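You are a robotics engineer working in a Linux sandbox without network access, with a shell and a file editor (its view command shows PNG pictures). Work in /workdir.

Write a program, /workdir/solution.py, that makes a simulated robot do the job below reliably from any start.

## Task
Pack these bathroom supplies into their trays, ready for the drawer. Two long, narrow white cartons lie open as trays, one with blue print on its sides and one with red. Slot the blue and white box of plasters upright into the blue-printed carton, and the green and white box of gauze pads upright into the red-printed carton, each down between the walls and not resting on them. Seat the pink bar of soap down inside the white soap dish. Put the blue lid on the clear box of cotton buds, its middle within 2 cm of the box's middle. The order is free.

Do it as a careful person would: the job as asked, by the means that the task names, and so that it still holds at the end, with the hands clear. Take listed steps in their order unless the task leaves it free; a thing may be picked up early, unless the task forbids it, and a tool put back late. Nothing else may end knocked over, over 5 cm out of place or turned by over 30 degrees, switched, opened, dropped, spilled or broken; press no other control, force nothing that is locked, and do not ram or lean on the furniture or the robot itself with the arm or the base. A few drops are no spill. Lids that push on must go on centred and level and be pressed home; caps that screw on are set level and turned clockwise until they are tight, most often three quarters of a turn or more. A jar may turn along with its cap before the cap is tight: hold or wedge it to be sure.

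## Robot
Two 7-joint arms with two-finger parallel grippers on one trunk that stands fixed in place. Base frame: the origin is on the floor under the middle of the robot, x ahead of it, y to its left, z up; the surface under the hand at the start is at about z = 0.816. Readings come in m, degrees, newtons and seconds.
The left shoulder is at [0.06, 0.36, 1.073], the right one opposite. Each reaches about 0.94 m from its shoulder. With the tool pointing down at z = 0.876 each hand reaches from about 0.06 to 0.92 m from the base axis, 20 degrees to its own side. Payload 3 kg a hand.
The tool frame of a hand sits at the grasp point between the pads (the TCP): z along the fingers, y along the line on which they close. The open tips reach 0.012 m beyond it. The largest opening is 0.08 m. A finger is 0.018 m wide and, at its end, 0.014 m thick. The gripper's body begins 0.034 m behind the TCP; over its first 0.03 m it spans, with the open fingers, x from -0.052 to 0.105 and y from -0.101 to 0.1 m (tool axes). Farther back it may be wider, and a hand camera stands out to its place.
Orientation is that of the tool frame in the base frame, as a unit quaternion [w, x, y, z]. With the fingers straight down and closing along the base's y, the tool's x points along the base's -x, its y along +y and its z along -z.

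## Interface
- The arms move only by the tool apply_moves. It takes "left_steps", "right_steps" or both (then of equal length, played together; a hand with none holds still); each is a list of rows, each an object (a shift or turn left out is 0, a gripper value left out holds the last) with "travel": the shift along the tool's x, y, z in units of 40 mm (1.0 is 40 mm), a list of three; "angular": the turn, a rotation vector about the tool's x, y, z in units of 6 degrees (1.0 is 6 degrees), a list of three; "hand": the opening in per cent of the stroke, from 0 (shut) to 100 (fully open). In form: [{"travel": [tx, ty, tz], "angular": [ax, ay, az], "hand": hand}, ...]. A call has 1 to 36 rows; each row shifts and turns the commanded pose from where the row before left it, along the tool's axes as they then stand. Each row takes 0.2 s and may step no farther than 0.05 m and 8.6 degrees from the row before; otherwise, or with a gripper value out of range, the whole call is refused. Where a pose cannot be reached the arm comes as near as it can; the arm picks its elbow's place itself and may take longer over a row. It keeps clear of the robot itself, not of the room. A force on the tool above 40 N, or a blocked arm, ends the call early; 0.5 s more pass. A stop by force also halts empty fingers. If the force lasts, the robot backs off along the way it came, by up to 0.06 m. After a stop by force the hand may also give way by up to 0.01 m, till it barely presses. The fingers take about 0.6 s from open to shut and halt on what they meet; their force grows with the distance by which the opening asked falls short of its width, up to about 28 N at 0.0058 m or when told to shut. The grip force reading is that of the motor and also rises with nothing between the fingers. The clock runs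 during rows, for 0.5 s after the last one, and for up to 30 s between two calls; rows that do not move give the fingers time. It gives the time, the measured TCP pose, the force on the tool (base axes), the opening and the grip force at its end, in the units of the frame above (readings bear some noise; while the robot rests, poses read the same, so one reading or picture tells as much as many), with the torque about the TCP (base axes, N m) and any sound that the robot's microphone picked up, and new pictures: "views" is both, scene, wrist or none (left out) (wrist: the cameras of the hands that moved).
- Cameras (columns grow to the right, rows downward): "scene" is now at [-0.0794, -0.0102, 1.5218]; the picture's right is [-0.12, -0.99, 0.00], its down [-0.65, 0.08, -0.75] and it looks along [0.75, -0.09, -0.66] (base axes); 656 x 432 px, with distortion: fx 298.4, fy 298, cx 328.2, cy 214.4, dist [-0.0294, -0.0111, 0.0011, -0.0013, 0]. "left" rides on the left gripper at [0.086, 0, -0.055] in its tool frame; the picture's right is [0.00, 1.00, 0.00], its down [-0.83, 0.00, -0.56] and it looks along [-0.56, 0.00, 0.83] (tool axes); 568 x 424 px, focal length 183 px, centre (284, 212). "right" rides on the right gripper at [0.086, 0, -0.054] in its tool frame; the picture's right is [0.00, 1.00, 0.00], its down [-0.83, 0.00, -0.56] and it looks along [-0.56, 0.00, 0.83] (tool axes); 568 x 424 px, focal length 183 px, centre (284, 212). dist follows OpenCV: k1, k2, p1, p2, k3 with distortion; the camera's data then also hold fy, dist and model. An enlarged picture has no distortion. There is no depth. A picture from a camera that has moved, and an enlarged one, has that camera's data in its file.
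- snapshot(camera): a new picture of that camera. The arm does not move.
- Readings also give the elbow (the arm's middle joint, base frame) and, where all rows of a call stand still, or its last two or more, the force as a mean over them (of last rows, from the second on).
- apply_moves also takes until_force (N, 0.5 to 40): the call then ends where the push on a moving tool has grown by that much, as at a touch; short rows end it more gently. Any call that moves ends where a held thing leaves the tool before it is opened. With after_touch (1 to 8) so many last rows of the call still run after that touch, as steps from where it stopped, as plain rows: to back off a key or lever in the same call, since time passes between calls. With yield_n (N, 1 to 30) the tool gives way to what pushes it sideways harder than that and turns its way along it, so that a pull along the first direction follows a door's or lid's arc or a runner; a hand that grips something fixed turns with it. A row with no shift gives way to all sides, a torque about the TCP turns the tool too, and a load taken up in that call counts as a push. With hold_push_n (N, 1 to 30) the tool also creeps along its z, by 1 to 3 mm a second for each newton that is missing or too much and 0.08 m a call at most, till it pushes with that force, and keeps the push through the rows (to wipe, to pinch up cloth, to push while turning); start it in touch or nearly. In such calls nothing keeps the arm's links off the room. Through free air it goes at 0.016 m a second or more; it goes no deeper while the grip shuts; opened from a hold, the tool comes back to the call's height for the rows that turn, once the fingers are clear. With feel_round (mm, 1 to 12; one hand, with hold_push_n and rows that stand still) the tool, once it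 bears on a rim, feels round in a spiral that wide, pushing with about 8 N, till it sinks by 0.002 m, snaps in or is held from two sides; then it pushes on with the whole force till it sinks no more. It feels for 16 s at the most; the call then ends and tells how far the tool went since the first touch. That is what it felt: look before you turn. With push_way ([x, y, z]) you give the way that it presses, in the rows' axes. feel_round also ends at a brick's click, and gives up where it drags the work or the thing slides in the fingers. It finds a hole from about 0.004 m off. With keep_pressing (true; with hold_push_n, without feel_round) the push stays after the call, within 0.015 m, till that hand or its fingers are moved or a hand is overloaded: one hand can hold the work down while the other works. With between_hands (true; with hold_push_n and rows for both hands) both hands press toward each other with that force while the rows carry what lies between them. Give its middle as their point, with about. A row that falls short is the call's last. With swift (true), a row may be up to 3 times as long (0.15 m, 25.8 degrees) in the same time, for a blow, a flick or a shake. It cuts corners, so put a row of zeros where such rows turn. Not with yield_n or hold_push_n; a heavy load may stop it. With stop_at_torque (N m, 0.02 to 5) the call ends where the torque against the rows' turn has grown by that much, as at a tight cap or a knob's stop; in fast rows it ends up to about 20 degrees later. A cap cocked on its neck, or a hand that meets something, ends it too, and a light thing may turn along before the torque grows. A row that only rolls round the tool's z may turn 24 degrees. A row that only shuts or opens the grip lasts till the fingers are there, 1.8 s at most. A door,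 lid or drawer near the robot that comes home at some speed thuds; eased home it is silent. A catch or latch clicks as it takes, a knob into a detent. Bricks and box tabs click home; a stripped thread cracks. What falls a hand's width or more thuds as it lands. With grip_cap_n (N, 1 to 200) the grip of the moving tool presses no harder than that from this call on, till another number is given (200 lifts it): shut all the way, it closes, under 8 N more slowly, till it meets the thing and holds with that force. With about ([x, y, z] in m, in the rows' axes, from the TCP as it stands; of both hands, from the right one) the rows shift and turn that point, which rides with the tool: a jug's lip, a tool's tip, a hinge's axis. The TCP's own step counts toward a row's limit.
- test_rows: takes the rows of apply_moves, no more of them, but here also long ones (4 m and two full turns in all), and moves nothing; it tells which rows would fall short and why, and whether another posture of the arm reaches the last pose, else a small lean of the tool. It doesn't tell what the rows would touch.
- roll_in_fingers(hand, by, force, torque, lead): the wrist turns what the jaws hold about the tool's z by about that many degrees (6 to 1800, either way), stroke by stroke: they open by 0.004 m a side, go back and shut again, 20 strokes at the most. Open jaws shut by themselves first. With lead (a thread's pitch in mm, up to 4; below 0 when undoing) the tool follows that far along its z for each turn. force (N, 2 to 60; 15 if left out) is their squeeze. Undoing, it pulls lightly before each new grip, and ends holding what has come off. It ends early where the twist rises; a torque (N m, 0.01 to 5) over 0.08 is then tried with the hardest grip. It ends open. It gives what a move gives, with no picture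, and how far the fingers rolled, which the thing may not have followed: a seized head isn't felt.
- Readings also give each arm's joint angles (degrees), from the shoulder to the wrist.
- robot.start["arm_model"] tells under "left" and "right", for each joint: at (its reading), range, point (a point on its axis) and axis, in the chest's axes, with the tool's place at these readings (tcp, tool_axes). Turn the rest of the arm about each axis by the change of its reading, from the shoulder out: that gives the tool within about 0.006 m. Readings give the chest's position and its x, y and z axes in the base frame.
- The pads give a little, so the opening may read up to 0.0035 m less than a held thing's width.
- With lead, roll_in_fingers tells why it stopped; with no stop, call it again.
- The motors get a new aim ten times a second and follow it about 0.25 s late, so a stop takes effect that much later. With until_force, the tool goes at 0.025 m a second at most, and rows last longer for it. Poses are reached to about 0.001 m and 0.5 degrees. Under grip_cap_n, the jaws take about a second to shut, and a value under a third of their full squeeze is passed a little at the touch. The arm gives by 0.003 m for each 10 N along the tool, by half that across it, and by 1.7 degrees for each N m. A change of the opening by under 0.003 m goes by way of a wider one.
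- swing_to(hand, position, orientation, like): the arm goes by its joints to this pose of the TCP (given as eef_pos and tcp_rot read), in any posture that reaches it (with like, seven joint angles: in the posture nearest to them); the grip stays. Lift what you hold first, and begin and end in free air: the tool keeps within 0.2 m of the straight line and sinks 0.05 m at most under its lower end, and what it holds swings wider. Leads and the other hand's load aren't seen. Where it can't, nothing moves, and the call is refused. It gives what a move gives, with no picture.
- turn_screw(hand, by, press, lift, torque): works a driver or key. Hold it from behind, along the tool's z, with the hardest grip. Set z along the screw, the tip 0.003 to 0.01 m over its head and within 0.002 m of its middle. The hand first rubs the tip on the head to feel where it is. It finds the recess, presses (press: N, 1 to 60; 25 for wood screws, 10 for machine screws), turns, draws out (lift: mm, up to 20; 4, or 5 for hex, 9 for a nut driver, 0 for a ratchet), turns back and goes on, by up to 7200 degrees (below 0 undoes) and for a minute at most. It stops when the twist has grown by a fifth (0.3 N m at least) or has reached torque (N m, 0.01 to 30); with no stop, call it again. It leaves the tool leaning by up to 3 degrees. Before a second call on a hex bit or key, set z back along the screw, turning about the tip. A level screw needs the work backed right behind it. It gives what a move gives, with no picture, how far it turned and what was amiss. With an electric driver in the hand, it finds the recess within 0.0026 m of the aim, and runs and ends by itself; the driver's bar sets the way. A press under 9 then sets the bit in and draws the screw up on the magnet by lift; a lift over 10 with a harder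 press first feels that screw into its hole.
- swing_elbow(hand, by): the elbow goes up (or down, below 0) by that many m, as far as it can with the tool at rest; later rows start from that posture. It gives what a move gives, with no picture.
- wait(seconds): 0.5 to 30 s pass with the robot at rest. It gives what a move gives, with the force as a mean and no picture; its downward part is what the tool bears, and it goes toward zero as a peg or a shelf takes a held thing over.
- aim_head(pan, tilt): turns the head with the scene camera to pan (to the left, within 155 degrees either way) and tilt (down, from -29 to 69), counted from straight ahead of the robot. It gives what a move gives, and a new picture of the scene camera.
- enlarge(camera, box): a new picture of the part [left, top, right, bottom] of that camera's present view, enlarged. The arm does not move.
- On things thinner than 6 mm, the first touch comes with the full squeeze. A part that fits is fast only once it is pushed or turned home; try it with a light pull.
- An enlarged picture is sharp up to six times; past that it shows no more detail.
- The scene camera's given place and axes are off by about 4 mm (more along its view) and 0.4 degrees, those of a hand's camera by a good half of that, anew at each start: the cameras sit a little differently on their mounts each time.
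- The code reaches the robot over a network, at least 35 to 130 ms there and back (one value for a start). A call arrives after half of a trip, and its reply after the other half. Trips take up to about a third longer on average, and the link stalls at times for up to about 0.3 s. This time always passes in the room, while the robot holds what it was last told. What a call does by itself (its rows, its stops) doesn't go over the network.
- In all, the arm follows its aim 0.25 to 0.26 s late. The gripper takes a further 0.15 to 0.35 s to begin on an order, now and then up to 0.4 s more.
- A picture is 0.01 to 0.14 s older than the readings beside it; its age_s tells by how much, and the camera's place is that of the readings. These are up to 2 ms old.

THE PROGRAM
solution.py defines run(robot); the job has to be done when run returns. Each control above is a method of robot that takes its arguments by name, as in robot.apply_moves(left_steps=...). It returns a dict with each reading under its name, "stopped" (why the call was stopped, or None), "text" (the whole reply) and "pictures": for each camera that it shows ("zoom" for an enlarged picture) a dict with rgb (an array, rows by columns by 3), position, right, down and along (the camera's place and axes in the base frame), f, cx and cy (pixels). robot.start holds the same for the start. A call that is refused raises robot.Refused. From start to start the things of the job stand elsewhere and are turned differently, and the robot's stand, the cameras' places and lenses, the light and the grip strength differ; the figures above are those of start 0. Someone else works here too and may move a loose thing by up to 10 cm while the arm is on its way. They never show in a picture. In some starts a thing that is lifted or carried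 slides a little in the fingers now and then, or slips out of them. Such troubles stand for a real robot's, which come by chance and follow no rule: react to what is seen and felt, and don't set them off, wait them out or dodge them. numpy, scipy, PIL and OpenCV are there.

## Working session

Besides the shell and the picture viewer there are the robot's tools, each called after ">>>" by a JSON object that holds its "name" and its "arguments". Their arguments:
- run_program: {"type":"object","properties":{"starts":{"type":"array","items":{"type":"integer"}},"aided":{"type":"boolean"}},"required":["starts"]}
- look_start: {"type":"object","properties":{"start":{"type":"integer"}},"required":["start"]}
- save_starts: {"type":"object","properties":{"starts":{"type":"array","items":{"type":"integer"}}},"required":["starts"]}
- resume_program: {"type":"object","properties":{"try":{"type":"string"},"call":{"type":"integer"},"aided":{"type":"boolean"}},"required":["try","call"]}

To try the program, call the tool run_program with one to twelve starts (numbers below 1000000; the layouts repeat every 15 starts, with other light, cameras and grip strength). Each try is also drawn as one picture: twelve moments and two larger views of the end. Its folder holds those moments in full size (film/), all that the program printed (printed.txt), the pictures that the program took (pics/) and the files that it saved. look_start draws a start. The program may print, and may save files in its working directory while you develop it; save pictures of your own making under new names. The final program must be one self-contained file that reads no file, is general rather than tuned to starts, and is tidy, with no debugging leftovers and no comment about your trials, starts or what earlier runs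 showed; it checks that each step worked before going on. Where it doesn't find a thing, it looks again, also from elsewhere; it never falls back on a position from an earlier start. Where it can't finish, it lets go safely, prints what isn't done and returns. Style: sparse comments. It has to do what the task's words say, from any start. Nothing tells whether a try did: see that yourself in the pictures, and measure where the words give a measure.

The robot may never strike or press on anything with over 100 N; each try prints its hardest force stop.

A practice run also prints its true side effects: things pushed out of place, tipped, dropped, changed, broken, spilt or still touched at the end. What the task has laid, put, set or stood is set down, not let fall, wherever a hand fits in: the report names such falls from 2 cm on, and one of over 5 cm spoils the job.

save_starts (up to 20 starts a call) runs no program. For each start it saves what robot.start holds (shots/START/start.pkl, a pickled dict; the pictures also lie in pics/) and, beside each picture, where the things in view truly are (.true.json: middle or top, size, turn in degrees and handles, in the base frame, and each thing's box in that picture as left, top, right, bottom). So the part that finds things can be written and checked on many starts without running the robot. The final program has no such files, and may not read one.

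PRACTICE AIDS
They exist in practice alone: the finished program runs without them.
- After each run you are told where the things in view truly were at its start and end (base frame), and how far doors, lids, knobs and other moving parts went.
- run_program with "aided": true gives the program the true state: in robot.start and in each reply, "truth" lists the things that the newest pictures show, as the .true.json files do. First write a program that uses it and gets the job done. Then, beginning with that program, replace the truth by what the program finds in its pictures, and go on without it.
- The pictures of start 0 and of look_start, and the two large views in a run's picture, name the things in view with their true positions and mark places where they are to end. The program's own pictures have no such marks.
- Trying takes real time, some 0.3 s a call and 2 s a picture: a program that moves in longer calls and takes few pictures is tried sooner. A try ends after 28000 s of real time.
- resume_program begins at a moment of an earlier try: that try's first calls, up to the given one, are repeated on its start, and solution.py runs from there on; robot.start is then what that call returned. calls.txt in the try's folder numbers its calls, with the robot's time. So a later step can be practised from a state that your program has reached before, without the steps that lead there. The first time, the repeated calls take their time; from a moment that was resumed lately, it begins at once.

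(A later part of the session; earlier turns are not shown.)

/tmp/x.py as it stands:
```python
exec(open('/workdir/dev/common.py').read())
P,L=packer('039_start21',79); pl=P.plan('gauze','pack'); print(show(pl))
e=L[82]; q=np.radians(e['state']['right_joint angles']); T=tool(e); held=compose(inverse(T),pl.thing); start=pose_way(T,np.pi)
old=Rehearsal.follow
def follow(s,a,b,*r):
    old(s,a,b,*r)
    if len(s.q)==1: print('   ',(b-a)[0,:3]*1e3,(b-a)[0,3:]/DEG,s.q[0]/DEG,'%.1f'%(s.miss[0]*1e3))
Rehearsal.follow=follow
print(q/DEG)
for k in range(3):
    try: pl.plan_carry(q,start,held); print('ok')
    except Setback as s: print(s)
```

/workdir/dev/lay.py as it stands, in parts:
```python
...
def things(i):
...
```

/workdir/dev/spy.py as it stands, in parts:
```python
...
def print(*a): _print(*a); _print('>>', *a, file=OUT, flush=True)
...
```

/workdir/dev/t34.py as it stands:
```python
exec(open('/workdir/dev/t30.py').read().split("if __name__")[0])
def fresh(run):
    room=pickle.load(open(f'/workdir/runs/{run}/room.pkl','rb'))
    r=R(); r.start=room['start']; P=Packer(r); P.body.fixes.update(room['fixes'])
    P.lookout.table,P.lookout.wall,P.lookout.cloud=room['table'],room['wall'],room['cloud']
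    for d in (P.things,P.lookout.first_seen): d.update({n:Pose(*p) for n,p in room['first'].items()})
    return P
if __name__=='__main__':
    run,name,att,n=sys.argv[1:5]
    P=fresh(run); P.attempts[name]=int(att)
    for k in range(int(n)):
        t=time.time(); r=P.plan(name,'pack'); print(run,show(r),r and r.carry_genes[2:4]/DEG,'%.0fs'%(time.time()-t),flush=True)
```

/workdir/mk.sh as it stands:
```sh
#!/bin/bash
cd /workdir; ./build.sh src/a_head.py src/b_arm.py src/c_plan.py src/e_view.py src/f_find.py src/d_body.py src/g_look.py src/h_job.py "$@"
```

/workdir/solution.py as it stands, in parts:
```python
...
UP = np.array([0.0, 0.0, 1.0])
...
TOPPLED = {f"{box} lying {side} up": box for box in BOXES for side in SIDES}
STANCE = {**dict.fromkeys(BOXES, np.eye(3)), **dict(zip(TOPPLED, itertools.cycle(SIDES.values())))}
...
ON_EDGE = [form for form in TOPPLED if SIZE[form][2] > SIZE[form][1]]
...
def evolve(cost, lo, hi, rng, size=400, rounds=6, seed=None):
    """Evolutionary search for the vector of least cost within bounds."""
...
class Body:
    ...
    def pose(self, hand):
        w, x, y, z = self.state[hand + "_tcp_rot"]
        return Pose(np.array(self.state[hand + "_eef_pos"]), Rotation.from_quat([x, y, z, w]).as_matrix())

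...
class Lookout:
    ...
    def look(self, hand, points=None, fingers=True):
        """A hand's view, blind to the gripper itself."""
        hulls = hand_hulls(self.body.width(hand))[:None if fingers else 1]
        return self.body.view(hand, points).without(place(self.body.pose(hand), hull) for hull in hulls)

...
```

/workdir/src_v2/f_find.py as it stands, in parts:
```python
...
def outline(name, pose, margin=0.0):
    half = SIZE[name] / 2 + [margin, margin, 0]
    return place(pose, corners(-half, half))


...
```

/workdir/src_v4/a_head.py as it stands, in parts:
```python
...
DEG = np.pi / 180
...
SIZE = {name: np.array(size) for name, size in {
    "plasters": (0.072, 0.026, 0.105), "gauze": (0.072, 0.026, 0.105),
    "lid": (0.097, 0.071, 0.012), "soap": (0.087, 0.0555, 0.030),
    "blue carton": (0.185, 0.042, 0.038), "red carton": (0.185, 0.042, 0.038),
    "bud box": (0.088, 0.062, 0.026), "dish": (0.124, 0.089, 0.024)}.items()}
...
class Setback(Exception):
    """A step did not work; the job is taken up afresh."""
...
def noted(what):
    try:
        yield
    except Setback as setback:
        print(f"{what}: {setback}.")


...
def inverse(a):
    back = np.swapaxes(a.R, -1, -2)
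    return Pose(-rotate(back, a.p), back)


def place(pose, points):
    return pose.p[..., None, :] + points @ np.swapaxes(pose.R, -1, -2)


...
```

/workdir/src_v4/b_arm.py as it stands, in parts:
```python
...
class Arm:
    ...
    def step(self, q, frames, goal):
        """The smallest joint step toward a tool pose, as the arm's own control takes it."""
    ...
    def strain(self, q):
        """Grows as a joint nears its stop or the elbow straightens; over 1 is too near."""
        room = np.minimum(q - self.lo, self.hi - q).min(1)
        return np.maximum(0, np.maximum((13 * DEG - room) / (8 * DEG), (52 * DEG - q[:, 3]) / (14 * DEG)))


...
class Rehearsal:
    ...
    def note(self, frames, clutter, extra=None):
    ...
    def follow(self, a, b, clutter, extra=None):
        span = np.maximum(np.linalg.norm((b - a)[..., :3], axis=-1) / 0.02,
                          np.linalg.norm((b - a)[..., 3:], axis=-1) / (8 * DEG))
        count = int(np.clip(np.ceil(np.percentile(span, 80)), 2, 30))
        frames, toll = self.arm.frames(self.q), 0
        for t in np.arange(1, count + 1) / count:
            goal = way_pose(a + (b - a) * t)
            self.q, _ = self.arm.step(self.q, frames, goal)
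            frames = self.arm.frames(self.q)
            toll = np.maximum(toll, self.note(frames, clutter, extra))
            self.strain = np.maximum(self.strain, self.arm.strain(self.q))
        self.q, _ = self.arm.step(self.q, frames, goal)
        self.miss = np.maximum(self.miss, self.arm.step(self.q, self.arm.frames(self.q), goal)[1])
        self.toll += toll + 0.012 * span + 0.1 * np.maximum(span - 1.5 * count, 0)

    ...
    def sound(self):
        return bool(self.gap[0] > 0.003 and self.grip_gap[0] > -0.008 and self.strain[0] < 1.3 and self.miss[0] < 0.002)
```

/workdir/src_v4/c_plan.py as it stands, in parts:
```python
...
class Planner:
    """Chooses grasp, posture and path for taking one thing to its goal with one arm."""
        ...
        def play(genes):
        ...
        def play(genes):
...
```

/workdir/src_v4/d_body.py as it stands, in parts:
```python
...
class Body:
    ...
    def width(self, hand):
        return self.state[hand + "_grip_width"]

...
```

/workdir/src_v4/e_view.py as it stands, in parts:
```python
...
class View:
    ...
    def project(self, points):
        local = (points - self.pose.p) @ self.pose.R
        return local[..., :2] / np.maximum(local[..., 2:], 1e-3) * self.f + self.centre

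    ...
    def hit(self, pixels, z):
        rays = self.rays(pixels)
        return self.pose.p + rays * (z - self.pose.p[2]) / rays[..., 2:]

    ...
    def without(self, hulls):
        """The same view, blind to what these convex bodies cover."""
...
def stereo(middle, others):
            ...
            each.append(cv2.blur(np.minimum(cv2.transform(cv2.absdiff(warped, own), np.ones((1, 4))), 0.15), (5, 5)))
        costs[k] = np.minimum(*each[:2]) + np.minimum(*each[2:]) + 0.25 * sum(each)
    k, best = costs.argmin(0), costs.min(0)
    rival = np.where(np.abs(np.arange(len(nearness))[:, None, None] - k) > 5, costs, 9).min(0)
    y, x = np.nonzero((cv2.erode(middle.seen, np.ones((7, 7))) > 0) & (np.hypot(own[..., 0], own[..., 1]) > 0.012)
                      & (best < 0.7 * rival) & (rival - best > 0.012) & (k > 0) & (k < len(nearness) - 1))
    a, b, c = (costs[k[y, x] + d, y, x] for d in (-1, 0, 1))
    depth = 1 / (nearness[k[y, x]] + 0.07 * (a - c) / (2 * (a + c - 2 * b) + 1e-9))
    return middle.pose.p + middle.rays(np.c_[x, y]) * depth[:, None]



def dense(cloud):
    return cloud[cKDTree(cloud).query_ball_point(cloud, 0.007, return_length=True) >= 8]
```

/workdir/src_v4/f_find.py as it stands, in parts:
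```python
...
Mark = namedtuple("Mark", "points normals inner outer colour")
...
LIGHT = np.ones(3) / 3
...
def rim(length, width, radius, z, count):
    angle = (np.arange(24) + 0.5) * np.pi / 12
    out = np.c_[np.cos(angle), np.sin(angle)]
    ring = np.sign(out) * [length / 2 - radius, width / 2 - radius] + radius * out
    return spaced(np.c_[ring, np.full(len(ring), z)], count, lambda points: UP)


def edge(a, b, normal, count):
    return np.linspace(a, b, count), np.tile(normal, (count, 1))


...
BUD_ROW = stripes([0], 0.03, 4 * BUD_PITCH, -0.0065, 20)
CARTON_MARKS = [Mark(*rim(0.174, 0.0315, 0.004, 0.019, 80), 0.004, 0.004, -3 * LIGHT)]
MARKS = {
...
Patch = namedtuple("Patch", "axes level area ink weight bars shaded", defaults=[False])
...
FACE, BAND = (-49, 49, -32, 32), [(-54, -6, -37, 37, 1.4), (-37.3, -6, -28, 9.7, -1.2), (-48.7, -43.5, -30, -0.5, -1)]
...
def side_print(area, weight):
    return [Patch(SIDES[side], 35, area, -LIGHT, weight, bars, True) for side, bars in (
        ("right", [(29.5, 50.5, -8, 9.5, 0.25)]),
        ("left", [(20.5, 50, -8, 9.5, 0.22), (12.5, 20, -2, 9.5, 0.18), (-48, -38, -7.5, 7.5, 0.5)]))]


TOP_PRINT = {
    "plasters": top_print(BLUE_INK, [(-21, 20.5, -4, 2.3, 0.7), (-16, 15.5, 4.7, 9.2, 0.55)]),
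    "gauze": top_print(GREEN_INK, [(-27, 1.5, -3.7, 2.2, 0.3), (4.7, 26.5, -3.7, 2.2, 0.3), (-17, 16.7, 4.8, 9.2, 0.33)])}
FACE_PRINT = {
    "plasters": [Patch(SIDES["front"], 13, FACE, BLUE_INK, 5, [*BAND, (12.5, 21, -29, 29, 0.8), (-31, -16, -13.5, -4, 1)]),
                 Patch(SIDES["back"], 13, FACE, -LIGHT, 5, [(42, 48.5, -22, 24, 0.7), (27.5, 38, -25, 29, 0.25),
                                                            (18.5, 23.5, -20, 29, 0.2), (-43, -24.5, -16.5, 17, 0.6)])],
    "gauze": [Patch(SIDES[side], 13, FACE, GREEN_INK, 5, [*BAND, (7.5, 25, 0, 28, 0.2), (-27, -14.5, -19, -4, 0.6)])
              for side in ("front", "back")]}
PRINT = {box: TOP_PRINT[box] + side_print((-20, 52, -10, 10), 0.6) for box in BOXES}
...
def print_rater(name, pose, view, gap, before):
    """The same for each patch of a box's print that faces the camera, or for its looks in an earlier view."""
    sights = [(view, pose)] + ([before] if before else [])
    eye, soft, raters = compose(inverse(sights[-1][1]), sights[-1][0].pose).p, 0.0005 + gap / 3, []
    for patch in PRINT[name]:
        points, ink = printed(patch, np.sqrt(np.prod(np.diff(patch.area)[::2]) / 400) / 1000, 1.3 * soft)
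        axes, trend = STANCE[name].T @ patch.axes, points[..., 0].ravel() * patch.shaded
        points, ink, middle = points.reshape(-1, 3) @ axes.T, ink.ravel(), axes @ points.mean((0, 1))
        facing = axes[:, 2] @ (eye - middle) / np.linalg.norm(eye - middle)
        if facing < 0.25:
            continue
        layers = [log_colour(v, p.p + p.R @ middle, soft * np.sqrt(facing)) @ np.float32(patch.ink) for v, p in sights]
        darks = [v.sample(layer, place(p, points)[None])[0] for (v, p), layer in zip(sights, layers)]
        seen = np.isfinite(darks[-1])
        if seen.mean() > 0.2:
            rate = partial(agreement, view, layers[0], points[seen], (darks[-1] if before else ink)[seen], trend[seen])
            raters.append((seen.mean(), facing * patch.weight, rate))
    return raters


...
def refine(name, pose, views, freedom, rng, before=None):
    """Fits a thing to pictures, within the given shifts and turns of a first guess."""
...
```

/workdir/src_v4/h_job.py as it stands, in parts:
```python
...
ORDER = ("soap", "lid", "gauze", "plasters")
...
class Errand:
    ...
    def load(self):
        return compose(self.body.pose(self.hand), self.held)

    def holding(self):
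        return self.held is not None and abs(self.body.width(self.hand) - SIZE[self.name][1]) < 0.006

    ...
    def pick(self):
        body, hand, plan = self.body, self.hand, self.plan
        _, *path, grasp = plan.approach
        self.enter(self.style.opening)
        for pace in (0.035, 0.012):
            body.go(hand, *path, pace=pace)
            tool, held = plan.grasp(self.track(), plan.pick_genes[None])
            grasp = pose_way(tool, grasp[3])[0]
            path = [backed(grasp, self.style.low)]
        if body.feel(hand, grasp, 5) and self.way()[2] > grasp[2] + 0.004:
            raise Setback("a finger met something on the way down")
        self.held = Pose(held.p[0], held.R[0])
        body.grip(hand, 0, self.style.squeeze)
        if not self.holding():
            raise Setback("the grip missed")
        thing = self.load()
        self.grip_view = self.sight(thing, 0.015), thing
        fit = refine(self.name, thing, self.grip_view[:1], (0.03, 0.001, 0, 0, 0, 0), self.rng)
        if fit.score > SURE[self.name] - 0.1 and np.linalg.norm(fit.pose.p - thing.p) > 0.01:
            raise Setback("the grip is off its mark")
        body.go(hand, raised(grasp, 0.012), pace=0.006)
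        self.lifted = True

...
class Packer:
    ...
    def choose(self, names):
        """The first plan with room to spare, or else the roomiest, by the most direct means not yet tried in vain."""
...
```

```bash
cd /workdir && python3 - <<'E'
def sub(f,a,b,n=1):
    s=open(f).read(); assert s.count(a)>=1,(f,a); open(f,'w').write(s.replace(a,b) if n==0 else s.replace(a,b,n))
sub('src/b_arm.py','''            self.q, _ = self.arm.step(self.q, frames, goal)
            frames = self.arm.frames(self.q)
            toll = np.maximum(toll, self.note(frames, clutter, extra))
            self.strain = np.maximum(self.strain, self.arm.strain(self.q))
''','''            before, self.q = self.q, self.arm.step(self.q, frames, goal)[0]
            frames = self.arm.frames(self.q)
            toll = np.maximum(toll, self.note(frames, clutter, extra))
            whirl = np.abs(self.q - before).max(1) / np.clip(span / count, 0.5, 1) / (9 * DEG) - 1
            self.strain = np.max([self.strain, self.arm.strain(self.q), whirl * (span < 1.3 * count)], 0)
''')
sub('src/b_arm.py','self.grip_gap[0] > -0.008','self.grip_gap[0] > -0.004')
sub('src/h_job.py','''        if not self.holding():
            raise Setback("the grip missed")
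''','''        if not self.holding() or body.width(hand) > SIZE[self.name][1] + 0.0018:
            raise Setback("the grip missed it, or caught something else too")
''')
sub('src/f_find.py','''            raters.append((seen.mean(), facing * patch.weight, rate))
''','''            # The top may glare, so against an earlier view the sides count for more.
            raters.append((seen.mean(), facing * (4 if before and patch.shaded else patch.weight), rate))
''')
E
cat > dev/t35.py <<'E'
exec(open('/workdir/dev/t34.py').read().split("\nif __name__")[0])
last={}
old=Planner.adopt
def adopt(s,play,b,e):
    g=old(s,play,b,e); r=play(g[None])[0]; s.info='grip %.0f strain %.1f'%(r.grip_gap[0]*1e3,r.strain[0]); last[s.hand]=s.info+' gap %.0f miss %.1f'%(r.gap[0]*1e3,r.miss[0]*1e3); return g
Planner.adopt=adopt
for run in sys.argv[1:]:
    P=fresh(run); K=P.lookout; keep=np.ones(len(K.cloud),bool)
    for n,p in P.things.items(): keep&=(np.abs(place(inverse(p),K.cloud))-SIZE[n]/2>[0.03,0.03,0.002]).any(1)
    K.cloud=K.cloud[keep]; out=[]; names=list(ORDER)
    while names:
        pl=P.choose(names)
        if not pl or pl.means!='pack': out.append(f'NONE {names} {last}'); break
        out.append(f"{pl.name[:4]} {pl.hand[0]} c{pl.cost:.1f} g{pl.gap*1e3:.0f} {pl.info}"); names.remove(pl.name); P.things[pl.name]=pl.goal
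    print(run,' | '.join(out),flush=True)
E
(python3 dev/t35.py 039_start15 036_start16 036_start17 036_start18 038_start19 036_start20 039_start21 039_start22 > /tmp/a.txt & python3 dev/t35.py 038_start23 039_start24 038_start25 039_start26 031_start27 039_start28 038_start29 > /tmp/b.txt; wait); cat /tmp/a.txt /tmp/b.txt; python3 /tmp/x.py
```

```text
039_start15 soap r c1.8 g29 grip 5 strain 0.1 | lid l c0.6 g28 grip 22 strain 0.0 | gauz l c4.7 g14 grip 15 strain 0.0 | plas l c0.5 g50 grip 15 strain 0.0
036_start16 soap r c1.3 g34 grip 9 strain 0.0 | lid r c0.6 g30 grip 21 strain 0.0 | gauz r c0.8 g50 grip 15 strain 0.0 | plas l c0.5 g50 grip 15 strain 0.1
036_start17 soap r c1.8 g31 grip 9 strain 0.0 | lid r c1.1 g29 grip 17 strain 0.0 | gauz l c1.1 g36 grip 15 strain 0.0 | plas l c0.5 g50 grip 15 strain 0.0
036_start18 soap r c2.2 g28 grip 12 strain 0.2 | lid r c1.4 g24 grip 11 strain 0.0 | gauz r c0.7 g33 grip 15 strain 0.0 | plas l c0.5 g50 grip 15 strain 0.0
038_start19 soap r c4.3 g23 grip 7 strain 0.0 | lid l c7.4 g8 grip 27 strain 0.1 | gauz l c0.7 g32 grip 15 strain 0.0 | plas r c0.6 g50 grip 15 strain 0.0
036_start20 soap r c1.1 g31 grip 10 strain 0.1 | lid r c4.3 g16 grip 17 strain 0.0 | gauz r c0.8 g29 grip 15 strain 0.0 | plas l c0.5 g50 grip 15 strain 0.2
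039_start21 soap r c2.6 g30 grip 21 strain 0.3 | lid l c0.8 g26 grip 22 strain 0.0 | gauz r c0.8 g43 grip 15 strain 0.0 | plas r c0.6 g50 grip 15 strain 0.0
039_start22 soap r c3.6 g27 grip 12 strain 0.2 | lid r c1.0 g25 grip 16 strain 0.0 | gauz l c0.6 g48 grip 15 strain 0.0 | plas l c0.4 g50 grip 15 strain 0.0
038_start23 soap r c2.3 g29 grip 30 strain 0.2 | lid r c1.6 g38 grip 15 strain 0.7 | gauz l c1.2 g25 grip 15 strain 0.0 | plas l c0.4 g50 grip 15 strain 0.0
039_start24 soap r c1.6 g29 grip 34 strain 0.0 | lid l c0.6 g32 grip 22 strain 0.0 | gauz r c0.8 g36 grip 15 strain 0.6 | plas r c0.6 g50 grip 15 strain 0.0
038_start25 soap r c3.4 g21 grip 19 strain 0.0 | lid r c2.7 g31 grip 12 strain 0.7 | gauz l c0.7 g41 grip 15 strain 0.0 | plas r c0.5 g50 grip 15 strain 0.0
039_start26 soap r c1.6 g36 grip 12 strain 0.0 | lid l c0.9 g26 grip 22 strain 0.0 | gauz r c1.1 g27 grip 15 strain 0.0 | plas l c0.5 g50 grip 15 strain 0.1
031_start27 soap r c7.5 g16 grip 13 strain 0.0 | lid r c5.8 g20 grip 17 strain 0.9 | gauz r c0.8 g50 grip 15 strain 0.0 | plas r c0.6 g50 grip 15 strain 0.0
039_start28 soap r c2.4 g24 grip 7 strain 0.0 | lid r c1.4 g28 grip 12 strain 0.4 | gauz r c0.6 g50 grip 15 strain 0.0 | plas l c1.5 g50 grip 4 strain 0.0
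038_start29 soap r c3.4 g22 grip 5 strain 0.2 | lid r c0.9 g26 grip 18 strain 0.0 | gauz r c1.1 g50 grip 15 strain 0.1 | plas l c0.5 g50 grip 15 strain 0.0
gauze lying back up left cost 4.2 gap 21 askew 2 lean [-10.5  25. ] grasp [-15.7  -0.5   0. ] [3.2 0.6]
[28.5 45.9  9.6 82.3  1.  84.7 12.9]
    [  0.    0.  282.1] [0. 0. 0.] [20.8 18.7  7.9 85.7 23.1 97.3 51.3] 0.0
    [-52.1 120.7   0. ] [  0.4   0.  -38.2] [ 19.3 -20.8   6.2 135.5  13.1  53.6  42.9] 0.0
    [-145.     0.9  -20. ] [  0.7  34.4 -42.5] [ 11.8 -58.5  46.1 163.4 -18.   44.9  83.7] 0.0
    [   0.    0. -180.] [0. 0. 0.] [-10.4 -48.1  79.6 170.2 -21.4  20.6 110.3] 0.0
    [  0.   0. -25.] [0. 0. 0.] [-16.4 -48.3  86.9 169.6 -21.8  17.  114.3] 0.0
    [  0.   0. 200.] [0. 0. 0.] [21.3 20.9  7.8 94.2 22.8 87.3 47.4] 0.0
    [-183.6  142.7    0. ] [  6.4   7.5 -39.6] [ 23.2 -40.4  13.  161.6  10.6  48.1  57.9] 0.0
    [-12.5 -22.9 -20. ] [  2.4  33.4 -37.8] [  3.  -51.7  61.  164.4 -16.3  41.9  98.2] 0.0
    [  0.    0.  -97.9] [0. 0. 0.] [-12.5 -46.   81.7 166.  -18.4  29.1 112.5] 0.0
    [  0.   0. -25.] [0. 0. 0.] [-18.3 -45.8  88.5 165.6 -18.7  25.9 116.1] 0.0
there is no clear way to carry it
    [  0.   0. 200.] [0. 0. 0.] [21.3 20.9  7.8 94.2 22.8 87.3 47.4] 0.0
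    [-183.6  142.7    0. ] [  6.4   7.5 -39.6] [ 23.2 -40.4  13.  161.6  10.6  48.1  57.9] 0.0
    [-12.5 -22.9 -20. ] [  2.4  33.4 -37.8] [  3.  -51.7  61.  164.4 -16.3  41.9  98.2] 0.0
    [  0.    0.  -97.9] [0. 0. 0.] [-12.5 -46.   81.7 166.  -18.4  29.1 112.5] 0.0
    [  0.   0. -25.] [0. 0. 0.] [-18.3 -45.8  88.5 165.6 -18.7  25.9 116.1] 0.0
    [  0.   0. 200.] [0. 0. 0.] [21.3 20.9  7.8 94.2 22.8 87.3 47.4] 0.0
    [-183.6  142.7    0. ] [  6.4   7.5 -39.6] [ 23.2 -40.4  13.  161.6  10.6  48.1  57.9] 0.0
    [-12.5 -22.9 -20. ] [  2.4  33.4 -37.8] [  3.  -51.7  61.  164.4 -16.3  41.9  98.2] 0.0
    [  0.    0.  -97.9] [0. 0. 0.] [-12.5 -46.   81.7 166.  -18.4  29.1 112.5] 0.0
    [  0.   0. -25.] [0. 0. 0.] [-18.3 -45.8  88.5 165.6 -18.7  25.9 116.1] 0.0
there is no clear way to carry it
    [  0.   0. 200.] [0. 0. 0.] [21.3 20.9  7.8 94.2 22.8 87.3 47.4] 0.0
    [-183.6  142.7    0. ] [  6.4   7.5 -39.6] [ 23.2 -40.4  13.  161.6  10.6  48.1  57.9] 0.0
    [-12.5 -22.9 -20. ] [  2.4  33.4 -37.8] [  3.  -51.7  61.  164.4 -16.3  41.9  98.2] 0.0
    [  0.    0.  -97.9] [0. 0. 0.] [-12.5 -46.   81.7 166.  -18.4  29.1 112.5] 0.0
    [  0.   0. -25.] [0. 0. 0.] [-18.3 -45.8  88.5 165.6 -18.7  25.9 116.1] 0.0
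    [  0.   0. 200.] [0. 0. 0.] [21.3 20.9  7.8 94.2 22.8 87.3 47.4] 0.0
    [-183.6  142.7    0. ] [  6.4   7.5 -39.6] [ 23.2 -40.4  13.  161.6  10.6  48.1  57.9] 0.0
    [-12.5 -22.9 -20. ] [  2.4  33.4 -37.8] [  3.  -51.7  61.  164.4 -16.3  41.9  98.2] 0.0
    [  0.    0.  -97.9] [0. 0. 0.] [-12.5 -46.   81.7 166.  -18.4  29.1 112.5] 0.0
    [  0.   0. -25.] [0. 0. 0.] [-18.3 -45.8  88.5 165.6 -18.7  25.9 116.1] 0.0
there is no clear way to carry it
```

```bash
cd /workdir && python3 - <<'E'
def sub(f,a,b,n=1):
    s=open(f).read(); assert s.count(a)>=1,(f,a); open(f,'w').write(s.replace(a,b) if n==0 else s.replace(a,b,n))
sub('src/b_arm.py','''            whirl = np.abs(self.q - before).max(1) / np.clip(span / count, 0.5, 1) / (9 * DEG) - 1
            self.strain = np.max([self.strain, self.arm.strain(self.q), whirl * (span < 1.3 * count)], 0)
''','''            whirl = np.abs(self.q - before).max(1) / np.maximum(span / count, 0.5) / (9 * DEG) - 1
            self.strain = np.max([self.strain, self.arm.strain(self.q), whirl], 0)
''')
sub('src/a_head.py','''    except Setback as setback:
        print(f"{what}: {setback}.")''','''    except (Setback, ValueError, cv2.error) as setback:
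        print(f"{what}: {setback}.")''')
E
./mk.sh; awk 'length>120 {print FILENAME": "FNR": "length}' src/*.py; grep -n -B1 -A1 -E '.{121,}' src/*.py; python3 -m pyflakes solution.py 2>&1 | head; python3 -m pycodestyle --max-line-length=120 solution.py 2>&1 | head
```

```text
1697 solution.py
src/c_plan.py: 7: 124
src/e_view.py: 112: 121
src/f_find.py: 36: 121
src/f_find.py: 56: 131
src/f_find.py: 81: 122
src/f_find.py: 83: 123
src/f_find.py: 89: 123
src/f_find.py: 91: 122
src/f_find.py: 241: 122
src/f_find.py: 279: 123
src/f_find.py: 299: 125
src/h_job.py: 119: 121
src/c_plan.py-6-# before it is lifted high; the bound of the grasp's rise; and the grasp's own pitch and shift.
src/c_plan.py:7:Style = namedtuple("Style", "opening height hover low drop squeeze pitch roll shift skew tilt slide creep rise lean offset",
src/c_plan.py-8-                   defaults=(0,) * 9)
--
src/e_view.py-111-        for view, image in zip(others, theirs):
src/e_view.py:112:            H = K @ view.pose.R.T @ (middle.pose.R + np.outer(middle.pose.p - view.pose.p, UP * near)) @ np.linalg.inv(K)
src/e_view.py-113-            warped = cv2.warpPerspective(image, H, own.shape[1::-1], flags=cv2.INTER_LINEAR | cv2.WARP_INVERSE_MAP,
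--
src/f_find.py-35-    """Both edges of bars that run along x."""
src/f_find.py:36:    edges = [edge((-half_length, y + side * half_width, z), (half_length, y + side * half_width, z), (0, side, 0), count)
src/f_find.py-37-             for y in at for side in (-1, 1)]
--
src/f_find.py-55-    "dish": [Mark(*rim(0.124, 0.089, 0.025, 0.0115, 64), 0.0012, 0.003, 8 * LIGHT),
src/f_find.py:56:             Mark(rim(0.119, 0.084, 0.0225, 0.0115, 48)[0], -rim(0.119, 0.084, 0.0225, 0.0115, 48)[1], 0.0012, 0.003, 12 * LIGHT)]}
src/f_find.py-57-# Convex shapes whose outline stands out by its colour.
--
src/f_find.py-80-    "plasters": top_print(BLUE_INK, [(-21, 20.5, -4, 2.3, 0.7), (-16, 15.5, 4.7, 9.2, 0.55)]),
src/f_find.py:81:    "gauze": top_print(GREEN_INK, [(-27, 1.5, -3.7, 2.2, 0.3), (4.7, 26.5, -3.7, 2.2, 0.3), (-17, 16.7, 4.8, 9.2, 0.33)])}
src/f_find.py-82-FACE_PRINT = {
src/f_find.py:83:    "plasters": [Patch(SIDES["front"], 13, FACE, BLUE_INK, 5, [*BAND, (12.5, 21, -29, 29, 0.8), (-31, -16, -13.5, -4, 1)]),
src/f_find.py-84-                 Patch(SIDES["back"], 13, FACE, -LIGHT, 5, [(42, 48.5, -22, 24, 0.7), (27.5, 38, -25, 29, 0.25),
--
src/f_find.py-88-PRINT = {box: TOP_PRINT[box] + side_print((-20, 52, -10, 10), 0.6) for box in BOXES}
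src/f_find.py:89:PRINT.update({form: TOP_PRINT[box] + side_print((-49, 50, -7, 7), 1.5) + FACE_PRINT[box] for form, box in TOPPLED.items()})
src/f_find.py-90-# A narrow side that is up also stands out by its brightness.
src/f_find.py:91:PRINT.update({form: PRINT[form] + [Patch(STANCE[form], 35, (-58, 58, -17, 17), LIGHT, 1.5, [(-52.5, 52.5, -12, 12, 0.4)])]
src/f_find.py-92-              for form in ON_EDGE})
--
src/f_find.py-240-        inside, outside, colours = probes(name, pose, view, 0.003)
src/f_find.py:241:        cells = [np.clip(np.round((view.hit(view.project(place(pose, points)), level) - middle)[:, :2] / cell), -pad, pad)
src/f_find.py-242-                 .astype(int) + pad for points in (inside, outside)]
--
src/f_find.py-278-        for wide in (1, 0.4):
src/f_find.py:279:            fits.append(refine(name, pose, views, wide * np.array([0.01, 0.01, 0.015, 40 * DEG, 40 * DEG, 15 * DEG]), rng))
src/f_find.py-280-            pose = fits[-1].pose
--
src/f_find.py-298-    middle, span = np.r_[np.median(points[:, :2], 0), 0, 0, 0, 0], np.array([0.05, 0.05, 1.6, 0.8, 0.8, 0.04])
src/f_find.py:299:    genes, misfit = min((evolve(cost, middle - span, middle + span, rng, 500, 14) for _ in range(3)), key=lambda fit: fit[1])
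src/f_find.py-300-    return Fit(posed(genes), 1 - misfit, 1)
--
src/h_job.py-118-        home = self.lookout.things[name]
src/h_job.py:119:        view = self.lookout.look(self.hand, outline(name, home, 0.025)).without([outline(self.name, self.load(), 0.003)])
src/h_job.py-120-        fit = refine(name, home, [view], level_freedom(0.003, 2), self.rng)
python3.13: No module named pyflakes
python3.13: No module named pycodestyle
```

```bash
cd /workdir && python3 - <<'E'
def sub(f,a,b,n=1):
    s=open(f).read(); assert s.count(a)>=1,(f,a); open(f,'w').write(s.replace(a,b) if n==0 else s.replace(a,b,n))
sub('src/c_plan.py','''Style = namedtuple("Style", "opening height hover low drop squeeze pitch roll shift skew tilt slide creep rise lean offset",
                   defaults=(0,) * 9)''','''Style = namedtuple("Style", "opening height hover low drop squeeze pitch roll shift skew tilt slide creep rise "
                            "lean offset", defaults=(0,) * 9)''')
sub('src/e_view.py','''            H = K @ view.pose.R.T @ (middle.pose.R + np.outer(middle.pose.p - view.pose.p, UP * near)) @ np.linalg.inv(K)
''','''            parallax = np.outer(middle.pose.p - view.pose.p, UP * near)
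            H = K @ view.pose.R.T @ (middle.pose.R + parallax) @ np.linalg.inv(K)
''')
sub('src/e_view.py','''depth[:, None]



def dense''','''depth[:, None]


def dense''')
sub('src/f_find.py','''    edges = [edge((-half_length, y + side * half_width, z), (half_length, y + side * half_width, z), (0, side, 0), count)
             for y in at for side in (-1, 1)]''','''    lines = [(y + side * half_width, side) for y in at for side in (-1, 1)]
    edges = [edge((-half_length, y, z), (half_length, y, z), (0, side, 0), count) for y, side in lines]''')
sub('src/f_find.py','''Mark(rim(0.119, 0.084, 0.0225, 0.0115, 48)[0], -rim(0.119, 0.084, 0.0225, 0.0115, 48)[1], 0.0012, 0.003, 12 * LIGHT)]}''','''Mark(DISH_HOLLOW[0], -DISH_HOLLOW[1], 0.0012, 0.003, 12 * LIGHT)]}''')
sub('src/f_find.py','''CARTON_MARKS = [''','''DISH_HOLLOW = rim(0.119, 0.084, 0.0225, 0.0115, 48)
CARTON_MARKS = [''')
sub('src/f_find.py','''(4.7, 26.5, -3.7, 2.2, 0.3), (-17, 16.7''','''(4.7, 26.5, -3.7, 2.2, 0.3),
                                   (-17, 16.7''')
sub('src/f_find.py','''[*BAND, (12.5, 21, -29, 29, 0.8), (-31''','''[*BAND, (12.5, 21, -29, 29, 0.8),
                                                               (-31''')
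sub('src/f_find.py','''PRINT.update({form: TOP_PRINT[box] + side_print((-49, 50, -7, 7), 1.5) + FACE_PRINT[box] for form, box in TOPPLED.items()})
# A narrow side that is up also stands out by its brightness.
PRINT.update({form: PRINT[form] + [Patch(STANCE[form], 35, (-58, 58, -17, 17), LIGHT, 1.5, [(-52.5, 52.5, -12, 12, 0.4)])]
              for form in ON_EDGE})''','''PRINT.update({form: TOP_PRINT[box] + side_print((-49, 50, -7, 7), 1.5) + FACE_PRINT[box]
              for form, box in TOPPLED.items()})
# A narrow side that is up also stands out by its brightness.
BRIGHT_SIDE = (35, (-58, 58, -17, 17), LIGHT, 1.5, [(-52.5, 52.5, -12, 12, 0.4)])
PRINT.update({form: PRINT[form] + [Patch(STANCE[form], *BRIGHT_SIDE)] for form in ON_EDGE})''')
sub('src/f_find.py','''        cells = [np.clip(np.round((view.hit(view.project(place(pose, points)), level) - middle)[:, :2] / cell), -pad, pad)
                 .astype(int) + pad for points in (inside, outside)]''','''        spots = [view.hit(view.project(place(pose, points)), level) - middle for points in (inside, outside)]
        cells = [np.clip(np.round(at[:, :2] / cell), -pad, pad).astype(int) + pad for at in spots]''')
sub('src/f_find.py','''            fits.append(refine(name, pose, views, wide * np.array([0.01, 0.01, 0.015, 40 * DEG, 40 * DEG, 15 * DEG]), rng))
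''','''            freedom = wide * np.array([0.01, 0.01, 0.015, 40 * DEG, 40 * DEG, 15 * DEG])
            fits.append(refine(name, pose, views, freedom, rng))
''')
sub('src/f_find.py','''    genes, misfit = min((evolve(cost, middle - span, middle + span, rng, 500, 14) for _ in range(3)), key=lambda fit: fit[1])
''','''    searches = [evolve(cost, middle - span, middle + span, rng, 500, 14) for _ in range(3)]
    genes, misfit = min(searches, key=lambda result: result[1])
''')
sub('src/h_job.py','''        view = self.lookout.look(self.hand, outline(name, home, 0.025)).without([outline(self.name, self.load(), 0.003)])
''','''        view = self.lookout.look(self.hand, outline(name, home, 0.025))
        view = view.without([outline(self.name, self.load(), 0.003)])
''')
for f in 'a_head b_arm c_plan e_view f_find d_body g_look h_job'.split():
    s=open(f'src/{f}.py').read().rstrip('\n')+'\n\n'; open(f'src/{f}.py','w').write(s)
E
./mk.sh; awk 'length>120' solution.py; grep -n -B3 '^# ------' solution.py | head -50; python3 - <<'E'
import ast,re
s=open('/workdir/solution.py').read(); t=ast.parse(s)
names=[n.name for n in ast.walk(t) if isinstance(n,(ast.FunctionDef,ast.ClassDef))]+[x.id for n in t.body if isinstance(n,ast.Assign) for tt in n.targets for x in ast.walk(tt) if isinstance(x,ast.Name)]
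print('unused:',[n for n in set(names) if len(re.findall(r'\b'+n+r'\b',s))<2])
exec(s)
E
rm -rf src_v5; cp -r src src_v5
```

```text
1707 solution.py
59-    return [name] + [form for form, box in TOPPLED.items() if box == name]
60-
61-
62:# ---------------------------------------------------------------- geometry
--
173-    return genes[costs.argmin()], costs.min()
174-
175-
176:# ---------------------------------------------------------------- arm and room
--
364-        return bool(self.gap[0] > 0.003 and self.grip_gap[0] > -0.004 and self.strain[0] < 1.3 and self.miss[0] < 0.002)
365-
366-
367:# ---------------------------------------------------------------- planning
--
584-        return [w[0] for w in play(genes[None])[1]]
585-
586-
587:# ---------------------------------------------------------------- cameras
--
714-    return cloud[cKDTree(cloud).query_ball_point(cloud, 0.007, return_length=True) >= 8]
715-
716-
717:# ---------------------------------------------------------------- finding things
--
1039-    return "blue carton" if blue > 0.1 + 2 * red else "red carton" if red > 0.18 + 2 * blue else None
1040-
1041-
1042:# ---------------------------------------------------------------- controls
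--
1152-        return View(self.picture(camera, points), self.fixes[camera])
1153-
1154-
1155:# ---------------------------------------------------------------- looking
--
1387-                bulk_field(balls, other.radii, columns, self.wall, self.table))
1388-
1389-
1390:# ---------------------------------------------------------------- the job
unused: ['__call__']
```

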